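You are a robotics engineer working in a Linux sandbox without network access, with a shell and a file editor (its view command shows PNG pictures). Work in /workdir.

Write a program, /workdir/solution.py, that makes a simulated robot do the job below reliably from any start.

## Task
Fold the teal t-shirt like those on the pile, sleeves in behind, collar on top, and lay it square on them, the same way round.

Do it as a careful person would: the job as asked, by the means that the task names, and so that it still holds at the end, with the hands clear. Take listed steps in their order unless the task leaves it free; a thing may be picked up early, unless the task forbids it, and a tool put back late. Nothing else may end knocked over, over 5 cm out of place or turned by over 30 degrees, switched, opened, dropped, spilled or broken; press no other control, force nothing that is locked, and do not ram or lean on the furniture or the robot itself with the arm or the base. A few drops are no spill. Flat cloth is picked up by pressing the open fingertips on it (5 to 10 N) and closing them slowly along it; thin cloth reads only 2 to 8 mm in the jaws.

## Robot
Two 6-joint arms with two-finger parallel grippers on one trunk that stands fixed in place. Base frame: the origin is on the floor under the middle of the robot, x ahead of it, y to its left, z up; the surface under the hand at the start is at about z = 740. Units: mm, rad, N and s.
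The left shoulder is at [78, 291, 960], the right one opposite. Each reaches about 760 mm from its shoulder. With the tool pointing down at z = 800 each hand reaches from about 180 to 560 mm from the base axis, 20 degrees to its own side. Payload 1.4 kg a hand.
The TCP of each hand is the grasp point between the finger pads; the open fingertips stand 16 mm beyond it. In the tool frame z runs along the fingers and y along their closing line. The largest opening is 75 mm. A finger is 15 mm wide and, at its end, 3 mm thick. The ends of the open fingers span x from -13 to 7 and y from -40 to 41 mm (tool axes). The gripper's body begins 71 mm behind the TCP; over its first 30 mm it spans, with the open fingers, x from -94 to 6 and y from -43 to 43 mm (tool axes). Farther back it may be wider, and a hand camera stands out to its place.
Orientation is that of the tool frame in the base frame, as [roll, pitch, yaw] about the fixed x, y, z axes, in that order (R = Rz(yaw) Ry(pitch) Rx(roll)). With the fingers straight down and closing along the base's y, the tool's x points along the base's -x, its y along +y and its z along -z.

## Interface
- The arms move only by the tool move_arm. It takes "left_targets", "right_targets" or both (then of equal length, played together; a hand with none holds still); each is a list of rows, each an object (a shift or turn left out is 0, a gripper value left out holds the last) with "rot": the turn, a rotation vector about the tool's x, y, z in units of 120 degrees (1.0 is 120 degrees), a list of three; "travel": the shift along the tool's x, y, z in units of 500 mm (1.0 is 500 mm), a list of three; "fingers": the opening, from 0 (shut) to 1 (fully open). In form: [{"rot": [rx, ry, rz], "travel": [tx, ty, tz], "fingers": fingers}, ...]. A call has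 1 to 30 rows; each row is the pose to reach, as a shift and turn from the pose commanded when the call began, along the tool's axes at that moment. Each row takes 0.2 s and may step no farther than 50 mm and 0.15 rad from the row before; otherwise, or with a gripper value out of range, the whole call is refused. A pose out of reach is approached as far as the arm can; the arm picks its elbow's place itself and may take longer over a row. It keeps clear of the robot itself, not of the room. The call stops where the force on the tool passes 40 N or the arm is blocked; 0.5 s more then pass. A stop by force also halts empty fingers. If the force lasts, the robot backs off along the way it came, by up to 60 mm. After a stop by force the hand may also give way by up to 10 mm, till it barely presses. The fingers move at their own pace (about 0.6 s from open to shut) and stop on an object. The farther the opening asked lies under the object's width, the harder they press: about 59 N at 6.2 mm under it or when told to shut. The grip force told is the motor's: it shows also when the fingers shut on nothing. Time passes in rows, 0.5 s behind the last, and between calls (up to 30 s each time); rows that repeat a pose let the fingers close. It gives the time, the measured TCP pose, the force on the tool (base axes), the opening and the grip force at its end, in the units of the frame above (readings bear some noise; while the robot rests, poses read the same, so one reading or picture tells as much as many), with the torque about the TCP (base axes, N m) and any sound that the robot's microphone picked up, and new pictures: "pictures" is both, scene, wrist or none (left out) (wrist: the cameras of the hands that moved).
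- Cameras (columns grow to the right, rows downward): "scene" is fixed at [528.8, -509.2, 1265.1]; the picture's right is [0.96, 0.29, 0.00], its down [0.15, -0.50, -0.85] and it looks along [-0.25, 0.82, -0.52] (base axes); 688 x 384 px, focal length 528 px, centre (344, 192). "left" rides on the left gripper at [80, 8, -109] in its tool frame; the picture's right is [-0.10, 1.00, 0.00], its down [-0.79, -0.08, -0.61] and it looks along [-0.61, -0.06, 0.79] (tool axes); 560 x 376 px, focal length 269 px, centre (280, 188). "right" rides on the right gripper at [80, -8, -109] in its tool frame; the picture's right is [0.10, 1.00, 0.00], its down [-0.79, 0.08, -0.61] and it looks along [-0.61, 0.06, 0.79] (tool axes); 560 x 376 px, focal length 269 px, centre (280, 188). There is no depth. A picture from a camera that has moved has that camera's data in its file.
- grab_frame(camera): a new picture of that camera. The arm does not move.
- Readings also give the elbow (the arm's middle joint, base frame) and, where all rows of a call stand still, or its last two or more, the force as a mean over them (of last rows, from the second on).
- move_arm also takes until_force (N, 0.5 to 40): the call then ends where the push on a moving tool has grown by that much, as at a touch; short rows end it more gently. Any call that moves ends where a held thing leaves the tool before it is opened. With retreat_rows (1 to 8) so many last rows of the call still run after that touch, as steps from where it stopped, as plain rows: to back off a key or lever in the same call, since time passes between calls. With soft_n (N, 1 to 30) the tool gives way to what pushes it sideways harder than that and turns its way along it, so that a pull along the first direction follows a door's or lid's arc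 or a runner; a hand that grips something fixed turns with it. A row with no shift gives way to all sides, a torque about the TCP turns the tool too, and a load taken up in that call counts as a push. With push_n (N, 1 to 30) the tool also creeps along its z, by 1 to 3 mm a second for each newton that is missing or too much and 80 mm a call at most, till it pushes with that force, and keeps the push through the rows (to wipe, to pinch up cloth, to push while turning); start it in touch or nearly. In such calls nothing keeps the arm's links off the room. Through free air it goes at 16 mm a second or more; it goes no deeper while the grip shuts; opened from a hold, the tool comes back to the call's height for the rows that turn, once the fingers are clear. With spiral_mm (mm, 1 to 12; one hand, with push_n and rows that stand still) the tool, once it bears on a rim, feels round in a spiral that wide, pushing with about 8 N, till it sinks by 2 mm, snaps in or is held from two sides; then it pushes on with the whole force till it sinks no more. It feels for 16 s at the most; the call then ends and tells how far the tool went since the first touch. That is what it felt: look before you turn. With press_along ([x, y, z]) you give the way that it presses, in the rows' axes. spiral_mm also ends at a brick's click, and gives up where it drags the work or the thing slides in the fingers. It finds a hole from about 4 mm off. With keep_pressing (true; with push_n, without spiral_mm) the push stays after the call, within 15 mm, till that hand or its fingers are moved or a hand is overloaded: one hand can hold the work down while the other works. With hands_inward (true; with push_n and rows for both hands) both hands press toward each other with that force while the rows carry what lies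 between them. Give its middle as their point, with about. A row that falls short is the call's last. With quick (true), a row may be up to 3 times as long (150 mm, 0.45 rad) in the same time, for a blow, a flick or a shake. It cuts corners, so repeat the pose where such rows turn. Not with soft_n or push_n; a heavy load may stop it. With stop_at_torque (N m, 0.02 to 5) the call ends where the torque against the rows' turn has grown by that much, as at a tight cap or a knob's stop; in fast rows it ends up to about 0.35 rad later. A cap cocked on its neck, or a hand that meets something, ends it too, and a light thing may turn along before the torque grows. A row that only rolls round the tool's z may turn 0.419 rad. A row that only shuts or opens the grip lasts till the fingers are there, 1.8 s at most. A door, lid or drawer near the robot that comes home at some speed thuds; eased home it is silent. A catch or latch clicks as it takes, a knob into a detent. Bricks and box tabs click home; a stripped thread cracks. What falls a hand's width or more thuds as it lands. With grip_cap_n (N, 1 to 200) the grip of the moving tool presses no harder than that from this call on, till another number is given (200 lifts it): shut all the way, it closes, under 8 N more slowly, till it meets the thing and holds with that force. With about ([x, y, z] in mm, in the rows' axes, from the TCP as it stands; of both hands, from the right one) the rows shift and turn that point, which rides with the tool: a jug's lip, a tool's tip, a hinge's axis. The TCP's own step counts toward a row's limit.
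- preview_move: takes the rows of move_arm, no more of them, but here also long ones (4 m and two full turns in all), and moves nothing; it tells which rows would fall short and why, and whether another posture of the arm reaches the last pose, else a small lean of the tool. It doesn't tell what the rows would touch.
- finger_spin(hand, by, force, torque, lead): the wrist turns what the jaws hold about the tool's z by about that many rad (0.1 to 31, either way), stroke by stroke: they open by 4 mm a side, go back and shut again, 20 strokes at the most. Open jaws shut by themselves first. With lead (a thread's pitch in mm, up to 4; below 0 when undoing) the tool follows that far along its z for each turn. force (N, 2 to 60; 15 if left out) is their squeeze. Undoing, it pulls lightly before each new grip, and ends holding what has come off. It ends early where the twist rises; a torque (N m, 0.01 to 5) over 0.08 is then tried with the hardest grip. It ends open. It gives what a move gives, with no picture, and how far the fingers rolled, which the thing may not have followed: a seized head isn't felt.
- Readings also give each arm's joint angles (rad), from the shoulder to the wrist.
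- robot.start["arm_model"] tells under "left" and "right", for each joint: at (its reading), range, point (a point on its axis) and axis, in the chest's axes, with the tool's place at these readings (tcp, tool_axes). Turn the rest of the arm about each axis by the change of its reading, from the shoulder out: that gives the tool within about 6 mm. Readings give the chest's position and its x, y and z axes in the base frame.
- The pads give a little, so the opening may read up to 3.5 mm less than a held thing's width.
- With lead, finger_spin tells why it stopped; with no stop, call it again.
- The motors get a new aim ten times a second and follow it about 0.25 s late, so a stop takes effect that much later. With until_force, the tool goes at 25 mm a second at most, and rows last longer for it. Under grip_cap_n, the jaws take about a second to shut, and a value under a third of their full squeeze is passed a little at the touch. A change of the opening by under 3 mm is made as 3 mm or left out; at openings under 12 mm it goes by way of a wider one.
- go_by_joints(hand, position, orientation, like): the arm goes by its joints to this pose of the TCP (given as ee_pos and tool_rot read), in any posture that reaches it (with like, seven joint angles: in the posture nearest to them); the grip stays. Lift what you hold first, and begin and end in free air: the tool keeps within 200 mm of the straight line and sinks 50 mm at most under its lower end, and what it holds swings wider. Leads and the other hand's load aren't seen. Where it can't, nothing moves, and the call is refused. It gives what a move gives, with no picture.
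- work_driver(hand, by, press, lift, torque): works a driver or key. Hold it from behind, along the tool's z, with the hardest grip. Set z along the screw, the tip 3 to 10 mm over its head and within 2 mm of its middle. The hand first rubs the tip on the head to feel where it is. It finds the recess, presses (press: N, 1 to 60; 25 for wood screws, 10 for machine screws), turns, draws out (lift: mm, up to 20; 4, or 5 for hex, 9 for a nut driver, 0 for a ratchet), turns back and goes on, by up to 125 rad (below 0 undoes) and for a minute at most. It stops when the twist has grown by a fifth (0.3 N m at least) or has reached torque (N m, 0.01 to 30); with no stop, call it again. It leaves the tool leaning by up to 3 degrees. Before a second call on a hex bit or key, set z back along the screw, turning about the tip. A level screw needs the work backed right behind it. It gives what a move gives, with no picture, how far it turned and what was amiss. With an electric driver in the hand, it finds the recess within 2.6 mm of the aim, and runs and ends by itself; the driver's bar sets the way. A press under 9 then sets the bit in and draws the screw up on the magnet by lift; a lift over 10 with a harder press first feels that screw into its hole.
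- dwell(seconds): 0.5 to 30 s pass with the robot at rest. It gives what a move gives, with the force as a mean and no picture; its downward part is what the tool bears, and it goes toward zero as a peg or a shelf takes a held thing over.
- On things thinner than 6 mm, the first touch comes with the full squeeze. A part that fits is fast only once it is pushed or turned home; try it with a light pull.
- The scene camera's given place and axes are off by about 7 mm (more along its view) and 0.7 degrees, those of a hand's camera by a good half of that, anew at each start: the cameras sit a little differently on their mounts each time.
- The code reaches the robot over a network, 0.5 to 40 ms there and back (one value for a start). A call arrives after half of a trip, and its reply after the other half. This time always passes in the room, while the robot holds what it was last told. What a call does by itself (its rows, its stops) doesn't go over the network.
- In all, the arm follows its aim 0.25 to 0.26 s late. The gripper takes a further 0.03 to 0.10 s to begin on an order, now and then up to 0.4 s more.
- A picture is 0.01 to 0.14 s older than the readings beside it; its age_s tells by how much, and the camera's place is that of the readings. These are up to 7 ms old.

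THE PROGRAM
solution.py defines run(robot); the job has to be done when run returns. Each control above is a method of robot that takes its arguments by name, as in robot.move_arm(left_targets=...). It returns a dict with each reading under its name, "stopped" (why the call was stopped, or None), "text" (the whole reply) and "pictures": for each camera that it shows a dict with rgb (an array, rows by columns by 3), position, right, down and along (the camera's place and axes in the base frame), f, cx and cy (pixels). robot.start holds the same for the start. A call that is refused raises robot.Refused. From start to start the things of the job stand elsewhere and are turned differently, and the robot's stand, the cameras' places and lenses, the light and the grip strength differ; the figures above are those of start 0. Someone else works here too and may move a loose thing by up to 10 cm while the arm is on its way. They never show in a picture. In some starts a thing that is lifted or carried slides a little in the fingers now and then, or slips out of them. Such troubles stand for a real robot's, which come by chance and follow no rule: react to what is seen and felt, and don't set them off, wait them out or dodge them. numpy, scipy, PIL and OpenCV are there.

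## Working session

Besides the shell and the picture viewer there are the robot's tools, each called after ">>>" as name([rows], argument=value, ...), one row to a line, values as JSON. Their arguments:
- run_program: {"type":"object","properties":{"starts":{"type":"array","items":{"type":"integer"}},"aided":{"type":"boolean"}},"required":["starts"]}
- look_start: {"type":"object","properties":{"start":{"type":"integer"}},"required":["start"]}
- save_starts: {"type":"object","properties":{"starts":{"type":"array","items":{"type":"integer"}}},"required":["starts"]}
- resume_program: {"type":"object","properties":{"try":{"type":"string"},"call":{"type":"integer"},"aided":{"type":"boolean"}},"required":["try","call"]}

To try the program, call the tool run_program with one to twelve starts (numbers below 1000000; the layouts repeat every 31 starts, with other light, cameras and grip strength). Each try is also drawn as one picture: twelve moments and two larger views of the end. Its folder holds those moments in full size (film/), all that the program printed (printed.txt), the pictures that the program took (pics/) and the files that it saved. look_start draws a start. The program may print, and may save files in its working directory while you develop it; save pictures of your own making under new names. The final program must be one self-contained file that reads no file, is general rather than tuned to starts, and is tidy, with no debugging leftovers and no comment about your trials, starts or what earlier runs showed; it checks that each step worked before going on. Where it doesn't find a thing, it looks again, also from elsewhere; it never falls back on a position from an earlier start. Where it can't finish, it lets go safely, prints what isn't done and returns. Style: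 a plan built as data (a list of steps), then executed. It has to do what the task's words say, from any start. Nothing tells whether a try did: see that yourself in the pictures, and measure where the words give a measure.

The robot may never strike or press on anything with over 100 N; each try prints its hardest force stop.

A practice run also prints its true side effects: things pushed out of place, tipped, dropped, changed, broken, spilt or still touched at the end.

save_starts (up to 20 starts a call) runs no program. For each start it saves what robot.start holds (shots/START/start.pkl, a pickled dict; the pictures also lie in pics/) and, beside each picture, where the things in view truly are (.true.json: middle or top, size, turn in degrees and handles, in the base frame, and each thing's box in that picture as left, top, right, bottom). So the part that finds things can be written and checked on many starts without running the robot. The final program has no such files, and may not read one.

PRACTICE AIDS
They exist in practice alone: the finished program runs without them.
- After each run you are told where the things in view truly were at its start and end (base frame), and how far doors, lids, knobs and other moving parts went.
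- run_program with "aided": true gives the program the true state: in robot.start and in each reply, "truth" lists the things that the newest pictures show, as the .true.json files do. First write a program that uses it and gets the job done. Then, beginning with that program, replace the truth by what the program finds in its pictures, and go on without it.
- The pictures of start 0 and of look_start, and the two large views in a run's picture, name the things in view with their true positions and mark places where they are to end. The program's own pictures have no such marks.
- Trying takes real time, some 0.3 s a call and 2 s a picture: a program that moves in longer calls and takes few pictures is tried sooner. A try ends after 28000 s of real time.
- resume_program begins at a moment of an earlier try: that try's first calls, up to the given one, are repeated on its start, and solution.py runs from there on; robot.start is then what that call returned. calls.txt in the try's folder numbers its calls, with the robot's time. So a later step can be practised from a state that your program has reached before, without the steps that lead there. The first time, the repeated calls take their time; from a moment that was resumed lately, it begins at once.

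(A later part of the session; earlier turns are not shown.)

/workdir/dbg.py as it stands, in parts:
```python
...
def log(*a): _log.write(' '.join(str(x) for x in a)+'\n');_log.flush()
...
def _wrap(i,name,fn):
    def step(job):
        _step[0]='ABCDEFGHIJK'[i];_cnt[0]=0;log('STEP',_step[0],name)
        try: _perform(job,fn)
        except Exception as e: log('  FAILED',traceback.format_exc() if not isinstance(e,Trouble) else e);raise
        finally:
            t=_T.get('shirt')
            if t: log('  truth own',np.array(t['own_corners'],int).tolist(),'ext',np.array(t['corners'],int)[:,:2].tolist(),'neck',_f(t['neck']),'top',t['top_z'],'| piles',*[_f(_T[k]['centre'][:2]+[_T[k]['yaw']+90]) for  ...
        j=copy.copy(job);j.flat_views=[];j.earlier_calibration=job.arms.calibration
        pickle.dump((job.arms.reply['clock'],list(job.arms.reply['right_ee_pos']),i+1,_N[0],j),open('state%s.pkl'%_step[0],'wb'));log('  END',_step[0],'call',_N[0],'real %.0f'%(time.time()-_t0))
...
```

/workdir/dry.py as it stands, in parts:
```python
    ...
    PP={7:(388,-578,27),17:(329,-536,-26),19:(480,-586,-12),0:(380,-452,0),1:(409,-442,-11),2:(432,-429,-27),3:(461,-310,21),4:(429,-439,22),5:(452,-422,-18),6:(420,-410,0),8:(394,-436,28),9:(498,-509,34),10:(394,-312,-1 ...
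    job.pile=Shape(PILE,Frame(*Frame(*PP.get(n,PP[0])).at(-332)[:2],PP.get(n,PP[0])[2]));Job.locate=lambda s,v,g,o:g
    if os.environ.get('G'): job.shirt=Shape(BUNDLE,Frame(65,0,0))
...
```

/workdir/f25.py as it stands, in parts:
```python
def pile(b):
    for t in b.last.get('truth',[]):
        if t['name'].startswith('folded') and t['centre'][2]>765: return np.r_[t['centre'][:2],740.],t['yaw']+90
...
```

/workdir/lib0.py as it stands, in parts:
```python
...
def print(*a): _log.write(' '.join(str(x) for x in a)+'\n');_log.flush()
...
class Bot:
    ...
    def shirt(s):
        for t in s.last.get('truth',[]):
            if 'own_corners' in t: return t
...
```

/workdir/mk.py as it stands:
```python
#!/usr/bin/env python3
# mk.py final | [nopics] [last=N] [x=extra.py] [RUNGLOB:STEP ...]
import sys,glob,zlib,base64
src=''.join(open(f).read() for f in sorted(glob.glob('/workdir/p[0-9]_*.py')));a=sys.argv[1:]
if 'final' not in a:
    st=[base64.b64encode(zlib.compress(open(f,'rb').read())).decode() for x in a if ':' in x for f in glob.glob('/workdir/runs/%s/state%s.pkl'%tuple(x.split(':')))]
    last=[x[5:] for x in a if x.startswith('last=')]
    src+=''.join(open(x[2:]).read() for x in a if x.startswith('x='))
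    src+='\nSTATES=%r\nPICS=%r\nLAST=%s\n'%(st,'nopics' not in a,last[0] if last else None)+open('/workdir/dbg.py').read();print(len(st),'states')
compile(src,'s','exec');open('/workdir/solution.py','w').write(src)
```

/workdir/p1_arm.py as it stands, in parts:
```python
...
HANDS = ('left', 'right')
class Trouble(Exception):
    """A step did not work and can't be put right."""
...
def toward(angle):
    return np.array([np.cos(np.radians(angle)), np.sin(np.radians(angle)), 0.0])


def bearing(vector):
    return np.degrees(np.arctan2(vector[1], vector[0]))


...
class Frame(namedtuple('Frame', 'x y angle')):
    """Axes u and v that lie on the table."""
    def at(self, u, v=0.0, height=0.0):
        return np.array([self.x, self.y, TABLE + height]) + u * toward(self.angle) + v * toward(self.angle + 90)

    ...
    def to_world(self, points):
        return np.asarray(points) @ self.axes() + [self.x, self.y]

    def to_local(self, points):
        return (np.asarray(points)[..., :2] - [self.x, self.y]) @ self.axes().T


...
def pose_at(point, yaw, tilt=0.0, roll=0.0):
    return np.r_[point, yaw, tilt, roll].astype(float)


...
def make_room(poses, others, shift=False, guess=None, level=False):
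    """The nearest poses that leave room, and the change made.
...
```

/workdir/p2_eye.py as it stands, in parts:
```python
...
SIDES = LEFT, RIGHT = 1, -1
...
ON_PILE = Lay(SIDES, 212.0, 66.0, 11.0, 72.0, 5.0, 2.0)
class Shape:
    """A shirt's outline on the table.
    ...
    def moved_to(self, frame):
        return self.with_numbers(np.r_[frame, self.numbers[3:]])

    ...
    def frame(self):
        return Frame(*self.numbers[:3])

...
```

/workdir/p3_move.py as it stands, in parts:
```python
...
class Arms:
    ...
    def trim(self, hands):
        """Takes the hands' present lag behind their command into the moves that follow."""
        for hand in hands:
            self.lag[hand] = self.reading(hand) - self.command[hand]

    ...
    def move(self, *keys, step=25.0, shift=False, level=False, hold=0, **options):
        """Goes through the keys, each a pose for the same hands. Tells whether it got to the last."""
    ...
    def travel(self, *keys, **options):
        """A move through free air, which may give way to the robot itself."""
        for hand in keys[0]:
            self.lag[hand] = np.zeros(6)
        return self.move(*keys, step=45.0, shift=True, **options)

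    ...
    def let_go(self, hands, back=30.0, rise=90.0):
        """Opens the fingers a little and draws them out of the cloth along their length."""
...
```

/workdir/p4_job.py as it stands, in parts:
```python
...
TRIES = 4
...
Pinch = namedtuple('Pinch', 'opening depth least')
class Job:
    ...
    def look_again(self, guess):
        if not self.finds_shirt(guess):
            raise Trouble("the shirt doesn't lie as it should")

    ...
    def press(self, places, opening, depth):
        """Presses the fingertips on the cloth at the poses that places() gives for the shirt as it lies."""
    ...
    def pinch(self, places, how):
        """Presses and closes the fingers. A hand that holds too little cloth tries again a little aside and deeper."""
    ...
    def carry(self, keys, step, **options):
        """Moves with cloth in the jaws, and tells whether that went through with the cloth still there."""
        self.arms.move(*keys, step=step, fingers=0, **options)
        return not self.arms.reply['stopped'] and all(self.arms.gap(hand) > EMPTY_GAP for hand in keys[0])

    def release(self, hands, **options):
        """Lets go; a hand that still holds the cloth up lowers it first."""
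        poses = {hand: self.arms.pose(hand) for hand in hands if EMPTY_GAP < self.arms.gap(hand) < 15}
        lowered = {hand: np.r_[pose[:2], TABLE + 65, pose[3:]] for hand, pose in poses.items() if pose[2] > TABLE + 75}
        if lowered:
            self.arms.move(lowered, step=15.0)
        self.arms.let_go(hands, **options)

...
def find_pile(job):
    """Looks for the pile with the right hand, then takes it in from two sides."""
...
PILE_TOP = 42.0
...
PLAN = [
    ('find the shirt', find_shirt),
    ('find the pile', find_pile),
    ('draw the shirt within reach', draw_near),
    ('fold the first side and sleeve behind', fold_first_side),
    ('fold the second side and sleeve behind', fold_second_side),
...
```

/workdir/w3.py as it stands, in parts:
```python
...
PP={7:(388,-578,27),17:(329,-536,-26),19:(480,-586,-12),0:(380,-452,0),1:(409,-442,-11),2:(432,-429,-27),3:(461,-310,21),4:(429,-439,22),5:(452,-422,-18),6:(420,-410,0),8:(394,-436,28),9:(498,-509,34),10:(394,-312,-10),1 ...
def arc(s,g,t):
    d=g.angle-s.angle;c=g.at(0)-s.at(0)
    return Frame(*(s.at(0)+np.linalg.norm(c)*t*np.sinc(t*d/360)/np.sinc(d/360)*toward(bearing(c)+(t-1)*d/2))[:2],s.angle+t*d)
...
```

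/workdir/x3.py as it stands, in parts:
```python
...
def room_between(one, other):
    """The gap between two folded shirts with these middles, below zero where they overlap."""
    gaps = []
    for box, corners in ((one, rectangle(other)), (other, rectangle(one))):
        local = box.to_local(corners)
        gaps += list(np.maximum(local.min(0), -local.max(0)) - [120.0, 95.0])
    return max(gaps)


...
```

```bash
cd /workdir; cat > w4.py <<'E'
from w3 import *
for L in (Frame(365,0,0),Frame(380,0,0),Frame(395,0,0),Frame(410,0,0),Frame(380,-25,6),Frame(395,-25,6),Frame(395,-50,12)):
    st=Frame(*L.at(262)[:2],L.angle)
    gaps={n:min(room_between(arc(Frame(*p),L,t),st) for t in np.linspace(0,1,30)) for n,p in PP.items()}
    be=[bearing(L.at(0)-Frame(*p).at(0))-(L.angle+p[2])/2-90 for p in PP.values()]
    print(L,'stage',np.array(st),'gaps',np.sort(list(gaps.values()))[:8],'beta',np.sort(be)[[0,1,2,-4,-3,-2,-1]])
    for yaw,tilt,r in((90,35,30),(90,25,30),(90,25,20),(80,25,25)):
      o=[]
      for u,h,roll in((262-105,-15,0),(262-95,110,15),(-105,56,r),(-125,90,r)):
        P={hand:pose_at(L.at(u,s*75,h),L.angle-s*yaw,tilt,s*roll) for hand,s in zip(HANDS,SIDES)}
        o.append(make_room(P,{},level=roll==0)[1])
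      print('   ',yaw,tilt,r,*[x if abs(x).max()>.6 else '-' for x in o])
E
python3 w4.py
```

```text
Frame(x=365, y=0, angle=0) stage [627.   0.   0.] gaps [-56. -51. -47. -33. -33. -33. -32. -25.] beta [-12. -11. -10.  22.  29.  32.  33.]
    90 35 30 - - [  1.   2. -14.  -1.   2.  14.] [-13.  24.  -2.  13.  24.   2.]
    90 25 30 - - [ -1.   2. -15.   1.   2.  15.] [ -1.  -4. -20.   1.  -4.  20.]
    90 25 20 - - [-1.  2. -5.  1.  2.  5.] [ -1.  -5. -10.   1.  -5.  10.]
    80 25 25 - [-0.  2. -0.  0.  2.  0.] [ -4.  -1. -15.   4.  -1.  15.] [ -3.  -0. -17.   3.  -0.  17.]
Frame(x=380, y=0, angle=0) stage [642.   0.   0.] gaps [-51. -47. -45. -30. -29. -27. -27. -23.] beta [-15. -13. -12.  20.  27.  29.  31.]
    90 35 30 - - [ 1.  1. -9. -1.  1.  9.] [-6. 12. -3.  6. 12.  3.]
    90 25 30 - - [ 2.  0. -9. -2.  0.  9.] [ -2.  -3. -13.   2.  -3.  13.]
    90 25 20 - - - [-1. -1. -4.  1. -1.  4.]
    80 25 25 - [-0.  2. -0.  0.  2.  0.] [-1.  3. -1.  1.  3.  1.] [ -2.   1. -11.   2.   1.  11.]
Frame(x=395, y=0, angle=0) stage [657.   0.   0.] gaps [-46. -42. -41. -27. -24. -22. -22. -19.] beta [-17. -14. -14.  18.  25.  26.  28.]
    90 35 30 - - [ 0. -0. -2. -0. -0.  2.] -
    90 25 30 - - - -
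    90 25 20 - - - -
    80 25 25 - [-0.  2. -0.  0.  2.  0.] [-1.  3. -0.  1.  3.  0.] [-1.  3. -1.  1.  3.  1.]
Frame(x=410, y=0, angle=0) stage [672.   0.   0.] gaps [-41. -36. -35. -22. -19. -18. -17. -15.] beta [-20. -16. -16.  16.  23.  24.  26.]
    90 35 30 - - - -
    90 25 30 [ 1.  4.  0. -1.  4. -0.] - - -
    90 25 20 [ 1.  4.  0. -1.  4. -0.] - - -
    80 25 25 - [-0.  2. -0.  0.  2.  0.] [-1.  3. -0.  1.  3.  0.] [-1.  3. -0.  1.  3.  0.]
Frame(x=380, y=-25, angle=6) stage [641.   2.   6.] gaps [-44. -41. -40. -24. -22. -22. -20. -15.] beta [-18. -16. -15.  18.  25.  27.  29.]
    90 35 30 - - [  1.  -1. -10.  -0.   1.   6.] [-13.  25.  -1.   0.   0.   0.]
    90 25 30 - - [  1.  -2. -10.  -2.  -0.   6.] [ -1.  -8. -17.   1.   3.   2.]
    90 25 20 - - - [-1. -4. -8.  0.  0.  0.]
    80 25 25 - [-0.  2. -0.  0.  2.  0.] [-2.  0. -8.  1.  3. -0.] [ -1.  -5. -14.   3.   5.   4.]
Frame(x=395, y=-25, angle=6) stage [656.   2.   6.] gaps [-41. -36. -35. -19. -18. -17. -17. -11.] beta [-21. -17. -17.  16.  23.  24.  26.]
    90 35 30 - - [ 1. -1. -4.  0.  0.  0.] [-5.  9. -3.  0.  0.  0.]
    90 25 30 [ 0.  0.  0. -1.  3. -0.] - [ 1. -1. -2.  0.  0.  0.] [ -2.  -3. -10.   0.   0.   0.]
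    90 25 20 [ 0.  0.  0. -1.  3. -0.] - - [-0. -0. -1.  0.  0.  0.]
    80 25 25 - [-0.  2. -0.  0.  2.  0.] [-1.  3. -0.  1.  3.  0.] [-1. -1. -8.  1.  4. -0.]
Frame(x=395, y=-50, angle=12) stage [651.   4.  12.] gaps [-37. -32. -30. -13. -10. -10. -10.  -5.] beta [-25. -20. -20.  13.  21.  23.  25.]
    90 35 30 [ 0.  0.  0. -6.  3. -0.] - [ 1. -2. -4.  0.  0.  0.] [ -2. -10. -16.   0.   0.   0.]
    90 25 30 [ 0.  0.  0. -7.  9. -0.] - [ 1. -2. -2.  0.  0.  0.] [ -1.  -7. -14.   0.   0.   0.]
    90 25 20 [ 0.  0.  0. -7.  9. -0.] - - [-0. -3. -5.  0.  0.  0.]
    80 25 25 [ 0. -1.  0. -1.  1. -0.] [-0.  2. -0.  0.  2.  0.] [-1.  3. -0.  1.  3.  0.] [ -1.  -2. -11.   1.   4.  -0.]
```

```bash
cd /workdir; cat > x5.py <<'E'

WATCHING=0
STACKING_PLACE, LINE_UP, SLIDE_U, SLIDE_DEPTH, SLIDE_LAG = Frame(398.0, 0.0, 0.0), 262.0, -15.0, 5.0, 16.0
HALF_SIZE = np.array([115.0, 95.0])
RIGHT_PARK = pose_at([400.0, -330.0, 980.0], 20, 15)
LEFT_PARK = pose_at([380.0, 380.0, 980.0], -20, 15)


def room_between(one, other):
    """The gap between two folded shirts with these middles, below zero where they overlap."""
    gaps = []
    for box, neighbour in ((one, other), (other, one)):
        corners = box.to_local(neighbour.to_world(HALF_SIZE * [(1, 1), (1, -1), (-1, -1), (-1, 1)]))
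        gaps += list(np.maximum(corners.min(0), -corners.max(0)) - HALF_SIZE)
    return max(gaps)


def arc(start, end, share):
    """The frame so far along the steady curve from one frame to another."""
    chord, swing = end.at(0) - start.at(0), end.angle - start.angle
    length = np.linalg.norm(chord) * share * np.sinc(share * swing / 360) / np.sinc(swing / 360)
    return Frame(*(start.at(0) + length * toward(bearing(chord) + (share - 1) * swing / 2))[:2], start.angle + share * swing)


def near(one, other, distance, angle):
    return np.linalg.norm(one.at(0) - other.at(0)) < distance and abs(one.angle - other.angle) < angle


def carried(shape, start, end):
    """The shape, moved along with a frame that goes from start to end."""
    return shape.moved_to(Frame(*end.to_world(start.to_local(shape.frame.at(0))), shape.frame.angle + end.angle - start.angle))


def slide(job, goal):
    arms = job.arms

    def hand(box, height=0.0):
        return {'left': pose_at(box.at(SLIDE_U, 0.0, height), box.angle)}

    arms.travel({'right': RIGHT_PARK}, fingers=1)
    job.press(lambda shirt: hand(shirt.box()[0]), 1.0, SLIDE_DEPTH)
    start = job.shirt.box()[0]
    beyond = Frame(*(goal.at(0) + SLIDE_LAG * toward(bearing(goal.at(0) - start.at(0))))[:2], goal.angle)
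    log('  slide', np.array(start), np.array(goal))
    arms.move(hand(beyond, -SLIDE_DEPTH), step=12.0, level=True, hold=1)
    arms.let_go(['left'], 50.0, 70.0)
    return carried(job.shirt, start, goal)


def ahead_of(pile):
    return Frame(*pile.at(LINE_UP)[:2], pile.angle)


def clear_the_way(job):
    way = [arc(job.pile.box()[0], STACKING_PLACE, share) for share in np.linspace(0, 1, 25)]
    goal = ahead_of(STACKING_PLACE)
    while min(room_between(box, goal) for box in way) < 12:
        goal = goal._replace(y=goal.y + 10)
    return slide(job, goal)


SPREAD = 110.0
FINGER_FACES = ((0.0, -12.0, 10.0, 13.0), (180.0, 32.0, 8.5, 13.0))


def push(job, start, goal, share=1.0):
    """Pushes the pile by its side along the steady curve to a goal, by that share at most. Gives the frame it should end in."""
    arms = job.arms
    chord, swing = goal.at(0) - start.at(0), goal.angle - start.angle
    way = toward(bearing(chord) - start.angle - swing / 2)
    side = -np.sign(way[1])
    u = np.clip((SPREAD ** 2 * np.radians(swing) / np.linalg.norm(chord) + side * HALF_SIZE[1] * way[0]) / way[1], -60, 60)
    boxes = [arc(start, goal, part) for part in np.linspace(0, share, int(share * np.linalg.norm(chord) / 30) + 2)]

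    def hand(box, face, off=0.0, up=0.0):
        flip, tilt, reach, height = face
        return {'right': pose_at(box.at(u, side * (HALF_SIZE[1] + reach + off), height + up), box.angle + side * (90 - flip), tilt * (side > 0))}

    def stroke(face):
        for count, box in enumerate(boxes):
            poses = hand(box, face, 30.0 * (count == 0))
            change = make_room(poses, {}, level=True)[1]
            if abs(change[0]) > 4 or abs(change[1]) > (30 if side < 0 else 10):
                return count
        return len(boxes)

    face = max(FINGER_FACES, key=stroke)
    boxes = boxes[:stroke(face)]
    log('  push', np.array(start), np.array(goal), 'beta %.0f u %.0f' % (bearing(way), u), face, len(boxes), np.array(boxes[-1]))
    if len(boxes) < 2:
        raise Trouble("the pile is out of the hand's reach")
    arms.travel({'left': LEFT_PARK}, fingers=1)
    arms.travel(hand(start, face, 30, 190), hand(start, face, 30, 100), fingers=1)
    arms.move(hand(start, face, 30, 30), level=True, hold=1)
    arms.trim(['right'])
    arms.move(hand(start, face, 30), hand(start, face), hand(boxes[1], face), step=14.0, level=True)
    for first in range(2, len(boxes), 5):
        arms.trim(['right'])
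        arms.move(*(hand(box, face) for box in boxes[first:first + 5]), step=16.0, level=True)
    arms.move(hand(boxes[-1], face, 40, 5), hand(boxes[-1], face, 40, 120), step=30.0, shift=True)
    return boxes[-1]


def fetch_pile(job):
    job.home = job.pile.box()[0]
    for _ in range(TRIES):
        start = job.pile.box()[0]
        if abs(STACKING_PLACE.to_local(start.at(0))[1]) < 35:
            return
        job.pile = carried(job.pile, start, push(job, start, STACKING_PLACE))
        find_pile(job)
    raise Trouble("the pile doesn't follow the hand")


def line_up(job):
    job.look_again(job.shirt)
    goal = ahead_of(job.pile.box()[0])
    if not near(job.shirt.box()[0], goal, 28, 7):
        return slide(job, goal)


EDGE_PINCH, EDGE_U, EDGE_INSET, LIFT = Pinch(0.62, 15.0, 3.0), 8.0, 17.0, 110.0


def lay_on_pile(job):
    arms = job.arms

    def hands(box, ahead=0.0, height=0.0, roll=0.0, inset=EDGE_INSET):
        _, length, width = job.shirt.box()
        return {hand: pose_at(box.at(EDGE_U - length / 2 + ahead, side * (width / 2 - inset), height), box.angle - 90 * side, 33, side * roll)
                for hand, side in zip(HANDS, SIDES)}

    job.pinch(lambda shirt: hands(shirt.box()[0]), EDGE_PINCH)
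    start, end = job.shirt.box()[0], job.pile.box()[0]
    log('  lay', np.r_[end.to_local(start.at(0)), start.angle - end.angle], job.shirt.box()[1:])
    job.carry([hands(start, 0, 45, 5, 14), hands(start, -8, LIFT, 15, 14)], 20.0)
    job.carry([hands(end, 170, LIFT + 10, 20, 14), hands(end, 90, LIFT + 15, 22, 14)], 20.0)
    arms.trim(HANDS)
    job.carry([hands(end, 35, PILE_TOP + 65, 25, 14), hands(end, 10, PILE_TOP + 35, 30, 14), hands(end, 0, PILE_TOP + 14, 30, 14)], 15.0, hold=1)
    job.release(HANDS)
    return Shape(ON_PILE, job.pile.frame)


def put_pile_back(job):
    for attempt in range(TRIES):
        start = job.shirt.box()[0]
        left = job.home.to_local(start.at(0))[1]
        if left < 20:
            return
        end = push(job, start, job.home, 0.6 if left > 260 else 1.0)
        job.pile = carried(job.pile, start, end)
        job.look_again(carried(job.shirt, start, end))
    raise Trouble("the pile doesn't follow the hand")


PLAN[7:] = [('clear', clear_the_way), ('fetch', fetch_pile), ('line up', line_up), ('lay', lay_on_pile), ('back', put_pile_back)]


def variant(n):
    global LIFT, EDGE_U
    k = [22, 13, 9, 18, 19, 28, 11, 17, 3, 26, 29, 30].index(n)
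    LIFT, EDGE_U = (90.0, 110.0, 135.0)[k % 3], (6.0, 16.0)[k // 3 % 2]
    return 'h%.0f u%.0f' % (LIFT, EDGE_U)
E
sed -i "s/'ABCDEFGHIJK'/'ABCDEFGHIJKLMNO'/" dbg.py; sed -i 's/((7,8,9) if os.environ.get(.G.) else (0,2,3,4,5,7,8,9))/(range(7,20) if os.environ.get("G") else (0,2,3,4,5,*range(7,20)))/' dry.py; ./mk.py x=x5.py; G=1 python3 dry.py 22 13 9 18 19 28 11 17 7 26; grep -c . /tmp/d/log.txt; grep 'START\|push\|slide\|TIGHT\|FAIL\|Error' /tmp/d/log.txt | cut -c1-170
```

```text
0 states
Stopped, as the pile can't be seen. Not done: fetch; line up; lay; back.
Stopped, as the pile can't be seen. Not done: fetch; line up; lay; back.
Stopped, as the pile can't be seen. Not done: fetch; line up; lay; back.
Stopped, as the pile can't be seen. Not done: fetch; line up; lay; back.
Stopped, as the pile can't be seen. Not done: fetch; line up; lay; back.
182
START 22
  slide [392.   0.   0.] [660. 160.   0.]
  push [ 497.6 -372.8  -26. ] [398.   0.   0.] beta 118 u 60 (0.0, -12.0, 10.0, 13.0) 14 [398.   0.   0.]
  FAILED the pile can't be seen
START 13
  slide [392.   0.   0.] [660.   0.   0.]
  push [ 324.5 -325.1   10. ] [398.   0.   0.] beta 72 u -37 (0.0, -12.0, 10.0, 13.0) 13 [398.   0.   0.]
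  FAILED the pile can't be seen
START 9
  slide [392.   0.   0.] [660.   0.   0.]
  push [ 497.6 -509.3   34. ] [398.   0.   0.] beta 84 u -24 (0.0, -12.0, 10.0, 13.0) 19 [398.  -0.   0.]
  FAILED the pile can't be seen
START 18
  slide [392.   0.   0.] [660. 160.   0.]
  push [ 456.6 -307.8  -30. ] [398.   0.   0.] beta 116 u 60 (0.0, -12.0, 10.0, 13.0) 12 [398.   0.   0.]
  FAILED the pile can't be seen
START 19
  slide [392.   0.   0.] [660. 110.   0.]
  push [ 479.5 -585.9  -12. ] [398.   0.   0.] beta 104 u 28 (180.0, 32.0, 8.5, 13.0) 21 [398.   0.   0.]
   c113 t24  TIGHT4 | r 479,-722,783,77,-11,-6 lag -0,-0,0,-0,-0,-0 F-1,-1,0 g75.0
  FAILED the pile can't be seen
START 28
  slide [392.   0.   0.] [660.   0.   0.]
  FAILED Traceback (most recent call last):
  File "<string>", line 1188, in push
IndexError: list index out of rangeTraceback (most recent call last):
  File "/workdir/dry.py", line 28, in <module>
    execute(job,[_wrap(i,*s) for i,s in enumerate(PLAN) if i in(range(7,20) if os.environ.get("G") else (0,2,3,4,5,*range(7,20)))])
    ~~~~~~~^^^^^^^^^^^^^^^^^^^^^^^^^^^^^^^^^^^^^^^^^^^^^^^^^^^^^^^^^^^^^^^^^^^^^^^^^^^^^^^^^^^^^^^^^^^^^^^^^^^^^^^^^^^^^^^^^^^^^^^^
  File "<string>", line 1091, in execute
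  File "<string>", line 1334, in <lambda>
  File "<string>", line 1338, in step
  File "<string>", line 846, in perform
  File "<string>", line 1209, in fetch_pile
  File "<string>", line 1188, in push
IndexError: list index out of range
```

```bash
cd /workdir; cat > w5.py <<'E'
from w3 import *
for n,p in PP.items():
    s,g=Frame(*p),Frame(398,0,0)
    chord,swing=g.at(0)-s.at(0),g.angle-s.angle;way=toward(bearing(chord)-s.angle-swing/2)
    u=np.clip((110**2*np.radians(swing)/np.linalg.norm(chord)-95*way[0])/way[1],-60,60)
    o=[make_room({'right':pose_at(s.at(u,-105-off,h),s.angle-90,0)},{},level=True)[1][:2] for off,h in((0,13),(22,13),(22,70))]
    if abs(np.array(o)).max()>3: print(n,p,'u %.0f'%u,*o)
E
python3 w5.py
```

```text
7 (388, -578, 27) u -35 [-0.  9.] [-0. 14.] [ 0. 16.]
19 (480, -586, -12) u 28 [ 6. 33.] [ 7. 36.] [ 7. 38.]
9 (498, -509, 34) u -24 [ 0. 21.] [ 1. 26.] [ 1. 28.]
16 (392, -545, -6) u 6 [0. 0.] [-0.  1.] [-0.  4.]
24 (439, -493, 4) u 3 [0. 0.] [-0.  5.] [-0.  8.]
25 (419, -483, 22) u -24 [0. 0.] [-0.  3.] [-0.  5.]
29 (482, -442, -10) u 32 [0. 0.] [-0.  4.] [ 0. 10.]
28 (454, -630, 22) u -17 [ 1. 29.] [ 0. 34.] [ 2. 35.]
```

```bash
cd /workdir; python3 - <<'E'
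s=open('x5.py').read()
s=s.replace("if abs(change[0]) > 4 or abs(change[1]) > (30 if side < 0 else 10):","if abs(change[0]) > (9 if side < 0 else 4) or abs(change[1]) > (40 if side < 0 else 10):")
s=s.replace("face = max(FINGER_FACES, key=stroke)","face = max(FINGER_FACES[:1 + (side > 0)], key=stroke)")
s=s.replace("len(boxes), np.array(boxes[-1]))","len(boxes), np.array(boxes[-1:]))")
s=s.replace("hand(start, face, 30, 190), hand(start, face, 30, 100), fingers=1","hand(start, face, 10, 190), hand(start, face, 30, 90), fingers=1")
open('x5.py','w').write(s)
s=open('dry.py').read()
s=s.replace("Job.locate=lambda s,v,g,o:g","Job.locate=lambda s,v,g,o:[setattr(g,'match',1),g][1]")
open('dry.py','w').write(s)
E
./mk.py x=x5.py; G=1 python3 dry.py 22 13 9 18 19 28 11 17 7 26 3 10; grep 'START\|push\|TIGHT\|FAIL\|Error' /tmp/d/log.txt | cut -c1-170
```

```text
0 states
Stopped, as the pile is out of the hand's reach. Not done: back.
Stopped, as the pile is out of the hand's reach. Not done: back.
Stopped, as the pile is out of the hand's reach. Not done: back.
Stopped, as the pile is out of the hand's reach. Not done: back.
Stopped, as the pile is out of the hand's reach. Not done: back.
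Stopped, as the pile is out of the hand's reach. Not done: back.
Stopped, as the pile is out of the hand's reach. Not done: back.
Stopped, as the pile is out of the hand's reach. Not done: back.
Stopped, as the pile is out of the hand's reach. Not done: back.
Stopped, as the pile is out of the hand's reach. Not done: back.
Stopped, as the pile is out of the hand's reach. Not done: back.
Stopped, as the pile is out of the hand's reach. Not done: back.
START 22
  push [ 497.6 -372.8  -26. ] [398.   0.   0.] beta 118 u 60 (0.0, -12.0, 10.0, 13.0) 14 [[398.   0.   0.]]
  push [395.5   0.   -0. ] [ 497.6 -372.8  -26. ] beta -62 u -35 (0.0, -12.0, 10.0, 13.0) 0 []
  FAILED the pile is out of the hand's reach
START 13
  push [ 324.5 -325.1   10. ] [398.   0.   0.] beta 72 u -37 (0.0, -12.0, 10.0, 13.0) 13 [[398.   0.   0.]]
  push [395.5   0.    0. ] [ 324.5 -325.1   10. ] beta -107 u 23 (0.0, -12.0, 10.0, 13.0) 0 []
  FAILED the pile is out of the hand's reach
START 9
  push [ 497.6 -509.3   34. ] [398.   0.   0.] beta 84 u -24 (0.0, -12.0, 10.0, 13.0) 19 [[398.  -0.   0.]]
  push [395.5  -0.    0. ] [ 497.6 -509.3   34. ] beta -96 u -4 (0.0, -12.0, 10.0, 13.0) 0 []
  FAILED the pile is out of the hand's reach
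START 18
  push [ 456.6 -307.8  -30. ] [398.   0.   0.] beta 116 u 60 (0.0, -12.0, 10.0, 13.0) 12 [[398.   0.   0.]]
  push [395.5  -0.    0. ] [ 456.6 -307.8  -30. ] beta -64 u -24 (0.0, -12.0, 10.0, 13.0) 0 []
  FAILED the pile is out of the hand's reach
START 19
  push [ 479.5 -585.9  -12. ] [398.   0.   0.] beta 104 u 28 (0.0, -12.0, 10.0, 13.0) 21 [[398.   0.   0.]]
  push [395.5   0.   -0. ] [ 479.5 -585.9  -12. ] beta -76 u -20 (0.0, -12.0, 10.0, 13.0) 0 []
  FAILED the pile is out of the hand's reach
START 28
  push [ 453.5 -630.2   22. ] [398.   0.   0.] beta 84 u -17 (0.0, -12.0, 10.0, 13.0) 23 [[398.   0.   0.]]
  push [395.5   0.    0. ] [ 453.5 -630.2   22. ] beta -96 u 2 (0.0, -12.0, 10.0, 13.0) 0 []
  FAILED the pile is out of the hand's reach
START 11
   c268 t1  TIGHT4 | r 400,-330,980,20,15,0 lag 0,0,0,0,-0,0 F0,0,-1 g75.0
  push [ 280.5 -465.9  -17. ] [398.   0.   0.] beta 84 u -2 (0.0, -12.0, 10.0, 13.0) 18 [[398.   0.   0.]]
  push [395.5   0.   -0. ] [ 280.5 -465.9  -17. ] beta -95 u 16 (0.0, -12.0, 10.0, 13.0) 0 []
  FAILED the pile is out of the hand's reach
START 17
  push [ 328.6 -535.8  -26. ] [398.   0.   0.] beta 96 u 20 (0.0, -12.0, 10.0, 13.0) 20 [[398.   0.   0.]]
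  push [395.5   0.   -0. ] [ 328.6 -535.8  -26. ] beta -84 u 0 (0.0, -12.0, 10.0, 13.0) 0 []
  FAILED the pile is out of the hand's reach
START 7
  push [ 387.6 -578.2   27. ] [398.   0.   0.] beta 75 u -35 (0.0, -12.0, 10.0, 13.0) 21 [[398.   0.   0.]]
  push [395.5  -0.   -0. ] [ 387.6 -578.2   27. ] beta -104 u 14 (0.0, -12.0, 10.0, 13.0) 0 []
  FAILED the pile is out of the hand's reach
START 26
  push [ 496.5 -366.8  -19. ] [398.   0.   0.] beta 115 u 55 (0.0, -12.0, 10.0, 13.0) 14 [[398.   0.   0.]]
  push [395.5   0.    0. ] [ 496.5 -366.8  -19. ] beta -65 u -32 (0.0, -12.0, 10.0, 13.0) 0 []
  FAILED the pile is out of the hand's reach
START 3
  push [ 460.5 -310.2   21. ] [398.   0.   0.] beta 91 u -13 (0.0, -12.0, 10.0, 13.0) 12 [[398.   0.   0.]]
  push [395.5   0.    0. ] [ 460.5 -310.2   21. ] beta -89 u -16 (0.0, -12.0, 10.0, 13.0) 0 []
  FAILED the pile is out of the hand's reach
START 10
  push [ 393.5 -311.9  -10. ] [398.   0.   0.] beta 94 u 14 (0.0, -12.0, 10.0, 13.0) 12 [[398.   0.   0.]]
  push [395.5  -0.   -0. ] [ 393.5 -311.9  -10. ] beta -85 u -1 (0.0, -12.0, 10.0, 13.0) 0 []
  FAILED the pile is out of the hand's reach
```

```bash
cd /workdir; python3 - <<'E'
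s=open('x5.py').read()
a=s.index("SPREAD = 110.0");b=s.index("def fetch_pile")
s=s[:a]+'''SPREAD, PUSH_HEIGHT, STANDOFF = 110.0, 13.0, 30.0
# Ways to push at each side of the pile: the hand, its heading on the pile, its tilt, and how much more it may tilt.
PUSHERS = {RIGHT: (('right', -90, 0, 40),), LEFT: (('left', -90, 32, 10), ('right', -90, 32, 10), ('right', 90, -12, 10))}
PARKED = {'left': LEFT_PARK, 'right': pose_at([330.0, -560.0, 1000.0], -30, 15)}


def push(job, start, goal, share=1.0):
    """Pushes the pile by its side along the steady curve to a goal, by that share at most. Gives the frame it should end in."""
    arms = job.arms
    chord, swing = goal.at(0) - start.at(0), goal.angle - start.angle
    way = toward(bearing(chord) - start.angle - swing / 2)
    side = RIGHT if way[1] > 0 else LEFT
    u = np.clip((SPREAD ** 2 * np.radians(swing) / np.linalg.norm(chord) + side * HALF_SIZE[1] * way[0]) / way[1], -60, 60)
    boxes = [arc(start, goal, part) for part in np.linspace(0, share, int(share * np.linalg.norm(chord) / 30) + 2)]

    def fingers(pusher, box, off=0.0, up=0.0):
        hand, yaw, tilt, _ = pusher
        return {hand: pose_at(box.at(u, side * (HALF_SIZE[1] + 9 + off), PUSH_HEIGHT + up), box.angle + yaw, tilt)}

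    def stroke(pusher):
        for count, box in enumerate(boxes):
            yaw, tilt, _ = abs(make_room(fingers(pusher, box, STANDOFF * (count == 0)), {}, level=True)[1])
            if tilt > pusher[3] or yaw > 3 + pusher[3] / 6:
                return count
        return len(boxes)

    pusher = max(PUSHERS[side], key=stroke)
    boxes = boxes[:stroke(pusher)]
    log('  push', np.array(start), np.array(goal), 'beta %.0f u %.0f' % (bearing(way), u), pusher, len(boxes), np.array(boxes[-1:]))
    if len(boxes) < 2:
        raise Trouble("the pile is out of the hands' reach")
    arms.travel({hand: pose for hand, pose in PARKED.items() if hand != pusher[0]}, fingers=1)
    arms.travel(fingers(pusher, start, 10, 190), fingers(pusher, start, STANDOFF, 90), fingers=1)
    arms.move(fingers(pusher, start, STANDOFF, 30), level=True, hold=1)
    arms.trim(pusher[:1])
    arms.move(fingers(pusher, start, STANDOFF), fingers(pusher, start), fingers(pusher, boxes[1]), step=14.0, level=True)
    for first in range(2, len(boxes), 5):
        arms.trim(pusher[:1])
        arms.move(*(fingers(pusher, box) for box in boxes[first:first + 5]), step=16.0, level=True)
    arms.move(fingers(pusher, boxes[-1], 40, 5), fingers(pusher, boxes[-1], 40, 150), step=30.0, shift=True)
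    return boxes[-1]


'''+s[b:]
s=s.replace("        job.pile = carried(job.pile, start, end)\n","        job.pile = carried(job.pile, start, end)\n        job.arms.travel({'left': LEFT_PARK})\n")
open('x5.py','w').write(s)
E
./mk.py x=x5.py; G=1 python3 dry.py 22 13 9 18 19 28 11 17 7 26 3 10; grep 'START\|push\|TIGHT\|FAIL\|Error' /tmp/d/log.txt | grep -v 'beta [0-9]' | cut -c1-150
```

```text
0 states
START 22
  push [395.5   0.   -0. ] [ 497.6 -372.8  -26. ] beta -62 u -35 ('left', -90, 32, 10) 9 [[ 477.2 -218.4  -15.6]]
  push [ 477.2 -218.4  -15.6] [ 497.6 -372.8  -26. ] beta -62 u -35 ('right', 90, -12, 10) 7 [[ 497.6 -372.8  -26. ]]
START 13
  push [395.5   0.    0. ] [ 324.5 -325.1   10. ] beta -107 u 23 ('left', -90, 32, 10) 8 [[ 346.1 -193.6    6. ]]
  push [ 346.1 -193.6    6. ] [ 324.5 -325.1   10. ] beta -107 u 23 ('left', -90, 32, 10) 6 [[ 324.5 -325.1   10. ]]
START 9
  push [395.5  -0.    0. ] [ 497.6 -509.3   34. ] beta -96 u -4 ('left', -90, 32, 10) 12 [[ 420.4 -313.6   20.4]]
  push [ 420.4 -313.6   20.4] [ 497.6 -509.3   34. ] beta -96 u -4 ('right', -90, 32, 10) 9 [[ 497.6 -509.3   34. ]]
START 18
  push [395.5  -0.    0. ] [ 456.6 -307.8  -30. ] beta -64 u -24 ('left', -90, 32, 10) 8 [[ 453.2 -192.6  -19.1]]
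  push [ 453.2 -192.6  -19.1] [ 456.6 -307.8  -30. ] beta -64 u -25 ('right', 90, -12, 10) 5 [[ 456.6 -307.8  -30. ]]
START 19
  push [395.5   0.   -0. ] [ 479.5 -585.9  -12. ] beta -76 u -20 ('left', -90, 32, 10) 11 [[ 452.9 -290.7   -6. ]]
  push [ 452.9 -290.7   -6. ] [ 479.5 -585.9  -12. ] beta -76 u -20 ('right', 90, -12, 10) 7 [[ 472.6 -467.5   -9.6]]
  push [ 472.6 -467.5   -9.6] [ 479.5 -585.9  -12. ] beta -76 u -20 ('right', -90, 32, 10) 5 [[ 479.5 -585.9  -12. ]]
START 28
  push [395.5   0.    0. ] [ 453.5 -630.2   22. ] beta -96 u 2 ('left', -90, 32, 10) 13 [[ 397.7 -352.    12.2]]
  push [ 397.7 -352.    12.2] [ 453.5 -630.2   22. ] beta -96 u 2 ('right', -90, 32, 10) 7 [[ 425.5 -520.1   18.1]]
  push [ 425.5 -520.1   18.1] [ 453.5 -630.2   22. ] beta -96 u 2 ('right', -90, 32, 10) 5 [[ 453.5 -630.2   22. ]]
START 11
   c398 t1  TIGHT4 | r 400,-330,980,20,15,0 lag 0,0,0,0,-0,0 F0,0,-1 g75.0
  push [395.5   0.   -0. ] [ 280.5 -465.9  -17. ] beta -95 u 16 ('left', -90, 32, 10) 11 [[ 343.1 -283.8  -10.2]]
  push [ 343.1 -283.8  -10.2] [ 280.5 -465.9  -17. ] beta -95 u 16 ('right', 90, -12, 10) 8 [[ 280.5 -465.9  -17. ]]
START 17
  push [395.5   0.   -0. ] [ 328.6 -535.8  -26. ] beta -84 u 0 ('left', -90, 32, 10) 11 [[ 389.2 -296.2  -14.2]]
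  push [ 389.2 -296.2  -14.2] [ 328.6 -535.8  -26. ] beta -84 u 0 ('right', 90, -12, 10) 10 [[ 328.6 -535.8  -26. ]]
START 7
  push [395.5  -0.   -0. ] [ 387.6 -578.2   27. ] beta -104 u 14 ('left', -90, 32, 10) 13 [[ 357.9 -347.    16.2]]
  push [ 357.9 -347.    16.2] [ 387.6 -578.2   27. ] beta -104 u 14 ('right', -90, 32, 10) 9 [[ 387.6 -578.2   27. ]]
START 26
  push [395.5   0.    0. ] [ 496.5 -366.8  -19. ] beta -65 u -32 ('left', -90, 32, 10) 9 [[ 470.8 -216.2  -11.4]]
  push [ 470.8 -216.2  -11.4] [ 496.5 -366.8  -19. ] beta -65 u -33 ('right', 90, -12, 10) 7 [[ 496.5 -366.8  -19. ]]
START 3
  push [395.5   0.    0. ] [ 460.5 -310.2   21. ] beta -89 u -16 ('left', -90, 32, 10) 8 [[ 420.9 -189.1   12.6]]
  push [ 420.9 -189.1   12.6] [ 460.5 -310.2   21. ] beta -89 u -16 ('left', -90, 32, 10) 6 [[ 460.5 -310.2   21. ]]
START 10
  push [395.5  -0.   -0. ] [ 393.5 -311.9  -10. ] beta -85 u -1 ('left', -90, 32, 10) 8 [[ 400.8 -187.2   -6. ]]
  push [ 400.8 -187.2   -6. ] [ 393.5 -311.9  -10. ] beta -85 u -1 ('left', -90, 32, 10) 6 [[ 393.5 -311.9  -10. ]]
```

>>> run_program(starts=[22,13,9,18,19,28,11,17,3,26,29,30], aided=true)

```text
start 22: the program ran to its end; ended at 229 s after 105 calls; force stops 2, the hardest at 62 N; side effects: kid pile was pushed out of place; picture: runs/055_start22/film.png
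truly, at the start (base frame, mm): teal t-shirt middle [494.0, 66.0, 742.0], its own corners (two of the hem, then the upper outer ends) [[263.0, 233.0, 742.0], [262.0, -100.0, 742.0], [608.0, -186.0, 743.0], [609.0, 318.0, 743.0]], the middle of its top edge [697.0, 66.0, 742.0], 100% lying open
truly, at the end (base frame, mm): teal t-shirt middle [657.0, 55.0, 752.0], its own corners (two of the hem, then the upper outer ends) [[715.0, 87.0, 741.0], [722.0, -5.0, 747.0], [717.0, 74.0, 755.0], [711.0, 3.0, 755.0]], the middle of its top edge [776.0, 64.0, 742.0], 31% lying open; folded teal t-shirt middle [364.0, -39.0, 771.0], turned -109.0 degrees; folded teal t-shirt middle [379.0, -31.0, 750.0], turned -101.0 degrees
Stopped, as the hands can't be set down on the cloth. Not done: lay; back.

start 13: the program ran to its end; ended at 294 s after 137 calls; force stops 1, the hardest at 40 N; side effects: kid pile was pushed out of place; picture: runs/055_start13/film.png
truly, at the start (base frame, mm): teal t-shirt middle [501.0, 47.0, 742.0], its own corners (two of the hem, then the upper outer ends) [[226.0, 125.0, 742.0], [339.0, -188.0, 742.0], [694.0, -151.0, 743.0], [523.0, 324.0, 743.0]], the middle of its top edge [692.0, 116.0, 742.0], 100% lying open; folded teal t-shirt middle [325.0, -325.0, 771.0], turned -80.0 degrees; folded teal t-shirt middle [336.0, -313.0, 750.0], turned -83.0 degrees
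truly, at the end (base frame, mm): teal t-shirt middle [354.0, -317.0, 792.0], its own corners (two of the hem, then the upper outer ends) [[444.0, -271.0, 789.0], [451.0, -387.0, 786.0], [412.0, -271.0, 791.0], [413.0, -358.0, 793.0]], the middle of its top edge [462.0, -276.0, 784.0], 29% lying open; folded teal t-shirt middle [382.0, -306.0, 771.0], turned -82.0 degrees; folded teal t-shirt middle [390.0, -279.0, 750.0], turned -77.0 degrees

start 9: the program ran to its end; ended at 220 s after 94 calls; force stops 1, the hardest at 40 N; side effects: kid pile was pushed out of place; kid pile was pushed out of place; picture: runs/055_start9/film.png
truly, at the start (base frame, mm): teal t-shirt middle [451.0, -116.0, 742.0], its own corners (two of the hem, then the upper outer ends) [[220.0, 52.0, 742.0], [219.0, -281.0, 742.0], [564.0, -369.0, 743.0], [567.0, 136.0, 743.0]], the middle of its top edge [654.0, -117.0, 742.0], 100% lying open; folded teal t-shirt middle [498.0, -509.0, 771.0], turned -56.0 degrees; folded teal t-shirt middle [503.0, -504.0, 750.0], turned -59.0 degrees
truly, at the end (base frame, mm): teal t-shirt middle [392.0, -282.0, 786.0], its own corners (two of the hem, then the upper outer ends) [[457.0, -198.0, 794.0], [487.0, -306.0, 773.0], [425.0, -219.0, 799.0], [458.0, -301.0, 777.0]], the middle of its top edge [505.0, -236.0, 780.0], 30% lying open; folded teal t-shirt middle [414.0, -264.0, 768.0], turned -71.0 degrees; folded teal t-shirt middle [398.0, -156.0, 750.0], turned -73.0 degrees
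Stopped, as the shirt doesn't lie as it should. Not done: back.

start 18: the program ran to its end; ended at 264 s after 113 calls; force stops 0; side effects: kid pile was pushed out of place; picture: runs/055_start18/film.png
truly, at the start (base frame, mm): teal t-shirt middle [498.0, 44.0, 742.0], its own corners (two of the hem, then the upper outer ends) [[234.0, 153.0, 742.0], [311.0, -171.0, 742.0], [668.0, -174.0, 743.0], [551.0, 316.0, 743.0]], the middle of its top edge [695.0, 91.0, 742.0], 100% lying open; folded teal t-shirt middle [457.0, -308.0, 771.0], turned -120.0 degrees; folded teal t-shirt middle [466.0, -305.0, 750.0], turned -123.0 degrees
truly, at the end (base frame, mm): teal t-shirt middle [413.0, -178.0, 790.0], its own corners (two of the hem, then the upper outer ends) [[515.0, -181.0, 772.0], [459.0, -255.0, 791.0], [482.0, -186.0, 789.0], [437.0, -246.0, 797.0]], the middle of its top edge [505.0, -248.0, 771.0], 30% lying open; folded teal t-shirt middle [385.0, -190.0, 771.0], turned -143.0 degrees; folded teal t-shirt middle [421.0, -187.0, 750.0], turned -129.0 degrees
Stopped, as the pile is out of the hands' reach. Not done: back.

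start 19: the program ran to its end; ended at 372 s after 175 calls; force stops 1, the hardest at 40 N; side effects: kid pile was pushed out of place; picture: runs/055_start19/film.png
truly, at the start (base frame, mm): teal t-shirt middle [521.0, -55.0, 742.0], its own corners (two of the hem, then the upper outer ends) [[300.0, 125.0, 742.0], [280.0, -207.0, 742.0], [620.0, -314.0, 743.0], [651.0, 189.0, 743.0]], the middle of its top edge [724.0, -68.0, 742.0], 100% lying open
truly, at the end (base frame, mm): teal t-shirt middle [730.0, -15.0, 754.0], its own corners (two of the hem, then the upper outer ends) [[797.0, -26.0, 741.0], [758.0, -114.0, 744.0], [801.0, -8.0, 765.0], [746.0, -85.0, 750.0]], the middle of its top edge [825.0, -80.0, 742.0], 27% lying open; folded teal t-shirt middle [509.0, 23.0, 771.0], turned -155.0 degrees; folded teal t-shirt middle [528.0, -15.0, 750.0], turned -134.0 degrees
Stopped, as the hands can't be set down on the cloth. Not done: lay; back.

start 28: the program ran to its end; ended at 298 s after 134 calls; force stops 2, the hardest at 40 N; side effects: kid pile was pushed out of place; kid pile was pushed out of place; picture: runs/055_start28/film.png
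truly, at the start (base frame, mm): teal t-shirt middle [491.0, -72.0, 742.0], its own corners (two of the hem, then the upper outer ends) [[227.0, 35.0, 742.0], [305.0, -288.0, 742.0], [661.0, -291.0, 743.0], [544.0, 200.0, 743.0]], the middle of its top edge [688.0, -25.0, 742.0], 100% lying open
truly, at the end (base frame, mm): teal t-shirt middle [459.0, -627.0, 771.0], its own corners (two of the hem, then the upper outer ends) [[536.0, -552.0, 768.0], [577.0, -656.0, 768.0], [500.0, -568.0, 774.0], [526.0, -637.0, 766.0]], the middle of its top edge [561.0, -579.0, 762.0], 29% lying open; folded teal t-shirt middle [483.0, -605.0, 750.0], turned -72.0 degrees

start 11: the program ran to its end; ended at 261 s after 125 calls; force stops 1, the hardest at 40 N; side effects: kid pile was pushed out of place; kid pile was pushed out of place; picture: runs/055_start11/film.png
truly, at the start (base frame, mm): teal t-shirt middle [437.0, 27.0, 742.0], its own corners (two of the hem, then the upper outer ends) [[197.0, 181.0, 742.0], [215.0, -151.0, 742.0], [565.0, -219.0, 743.0], [538.0, 285.0, 743.0]], the middle of its top edge [640.0, 38.0, 742.0], 100% lying open; folded teal t-shirt middle [281.0, -466.0, 771.0], turned -107.0 degrees; folded teal t-shirt middle [291.0, -465.0, 750.0], turned -109.0 degrees
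truly, at the end (base frame, mm): teal t-shirt middle [328.0, -232.0, 789.0], its own corners (two of the hem, then the upper outer ends) [[411.0, -229.0, 789.0], [389.0, -295.0, 777.0], [396.0, -205.0, 794.0], [380.0, -286.0, 782.0]], the middle of its top edge [451.0, -233.0, 781.0], 29% lying open; folded teal t-shirt middle [356.0, -234.0, 767.0], turned -98.0 degrees; folded teal t-shirt middle [376.0, -127.0, 750.0], turned -92.0 degrees
Stopped, as the shirt doesn't lie as it should. Not done: back.

start 17: the program ran to its end; ended at 258 s after 120 calls; force stops 1, the hardest at 40 N; side effects: kid pile was pushed out of place; kid pile was pushed out of place; picture: runs/055_start17/film.png
truly, at the start (base frame, mm): teal t-shirt middle [417.0, -103.0, 742.0], its own corners (two of the hem, then the upper outer ends) [[185.0, 63.0, 742.0], [186.0, -270.0, 742.0], [532.0, -355.0, 743.0], [531.0, 150.0, 743.0]], the middle of its top edge [620.0, -102.0, 742.0], 100% lying open
truly, at the end (base frame, mm): teal t-shirt middle [355.0, -309.0, 784.0], its own corners (two of the hem, then the upper outer ends) [[461.0, -302.0, 792.0], [422.0, -379.0, 772.0], [419.0, -278.0, 804.0], [403.0, -375.0, 775.0]], the middle of its top edge [472.0, -326.0, 784.0], 27% lying open; folded teal t-shirt middle [374.0, -273.0, 774.0], turned -117.0 degrees; folded teal t-shirt middle [403.0, -199.0, 750.0], turned -113.0 degrees
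Stopped, as the shirt doesn't lie as it should. Not done: back.

start 3: the program ran to its end; ended at 267 s after 116 calls; force stops 0; side effects: none; picture: runs/055_start3/film.png
truly, at the start (base frame, mm): teal t-shirt middle [463.0, 67.0, 742.0], its own corners (two of the hem, then the upper outer ends) [[201.0, 179.0, 742.0], [273.0, -146.0, 742.0], [630.0, -154.0, 743.0], [520.0, 339.0, 743.0]], the middle of its top edge [661.0, 112.0, 742.0], 100% lying open; folded teal t-shirt middle [461.0, -310.0, 771.0], turned -69.0 degrees; folded teal t-shirt middle [469.0, -301.0, 750.0], turned -72.0 degrees
truly, at the end (base frame, mm): teal t-shirt middle [464.0, -322.0, 792.0], its own corners (two of the hem, then the upper outer ends) [[551.0, -260.0, 789.0], [556.0, -347.0, 790.0], [514.0, -271.0, 791.0], [521.0, -363.0, 800.0]], the middle of its top edge [576.0, -279.0, 783.0], 30% lying open; folded teal t-shirt middle [486.0, -306.0, 771.0], turned -75.0 degrees; folded teal t-shirt middle [489.0, -283.0, 750.0], turned -73.0 degrees

start 26: the program ran to its end; ended at 234 s after 107 calls; force stops 3, the hardest at 57 N; side effects: kid pile was pushed out of place; picture: runs/055_start26/film.png
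truly, at the start (base frame, mm): teal t-shirt middle [516.0, 80.0, 742.0], its own corners (two of the hem, then the upper outer ends) [[244.0, 168.0, 742.0], [346.0, -149.0, 742.0], [702.0, -125.0, 743.0], [548.0, 355.0, 743.0]], the middle of its top edge [709.0, 142.0, 742.0], 100% lying open; folded teal t-shirt middle [497.0, -367.0, 771.0], turned -109.0 degrees; folded teal t-shirt middle [506.0, -365.0, 750.0], turned -111.0 degrees
truly, at the end (base frame, mm): teal t-shirt middle [661.0, 16.0, 754.0], its own corners (two of the hem, then the upper outer ends) [[718.0, 42.0, 741.0], [718.0, -35.0, 741.0], [719.0, 64.0, 762.0], [709.0, -35.0, 762.0]], the middle of its top edge [774.0, 22.0, 742.0], 28% lying open; folded teal t-shirt middle [366.0, -22.0, 771.0], turned -105.0 degrees; folded teal t-shirt middle [387.0, 1.0, 750.0], turned -105.0 degrees
Stopped, as the hands can't be set down on the cloth. Not done: lay; back.

start 29: the program ran to its end; ended at 166 s after 68 calls; force stops 0; side effects: kid pile was pushed out of place; kid pile was pushed out of place; picture: runs/055_start29/film.png
truly, at the start (base frame, mm): teal t-shirt middle [471.0, 99.0, 742.0], its own corners (two of the hem, then the upper outer ends) [[253.0, 282.0, 742.0], [228.0, -50.0, 742.0], [567.0, -162.0, 743.0], [604.0, 342.0, 743.0]], the middle of its top edge [673.0, 83.0, 742.0], 100% lying open; folded teal t-shirt middle [482.0, -442.0, 771.0], turned -100.0 degrees; folded teal t-shirt middle [491.0, -444.0, 750.0], turned -103.0 degrees
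truly, at the end (base frame, mm): teal t-shirt middle [649.0, 127.0, 751.0], its own corners (two of the hem, then the upper outer ends) [[733.0, 151.0, 744.0], [716.0, 67.0, 744.0], [717.0, 153.0, 754.0], [713.0, 77.0, 751.0]], the middle of its top edge [771.0, 128.0, 742.0], 30% lying open
Stopped, as the pile can't be seen. Not done: fetch; line up; lay; back.

start 30: the program ran to its end; ended at 271 s after 135 calls; force stops 0; side effects: kid pile was pushed out of place; picture: runs/055_start30/film.png
truly, at the start (base frame, mm): teal t-shirt middle [506.0, -120.0, 742.0], its own corners (two of the hem, then the upper outer ends) [[283.0, 57.0, 742.0], [267.0, -275.0, 742.0], [608.0, -378.0, 743.0], [633.0, 126.0, 743.0]], the middle of its top edge [709.0, -130.0, 742.0], 100% lying open; folded teal t-shirt middle [379.0, -407.0, 771.0], turned -102.0 degrees; folded teal t-shirt middle [389.0, -409.0, 750.0], turned -105.0 degrees
truly, at the end (base frame, mm): teal t-shirt middle [660.0, -13.0, 754.0], its own corners (two of the hem, then the upper outer ends) [[737.0, 59.0, 742.0], [723.0, -71.0, 745.0], [716.0, 29.0, 753.0], [715.0, -50.0, 746.0]], the middle of its top edge [781.0, -32.0, 742.0], 28% lying open; folded teal t-shirt middle [463.0, 1.0, 771.0], turned -114.0 degrees; folded teal t-shirt middle [463.0, -26.0, 750.0], turned -121.0 degrees
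Stopped, as the fingers get no hold on the cloth. Not done: lay; back.
```

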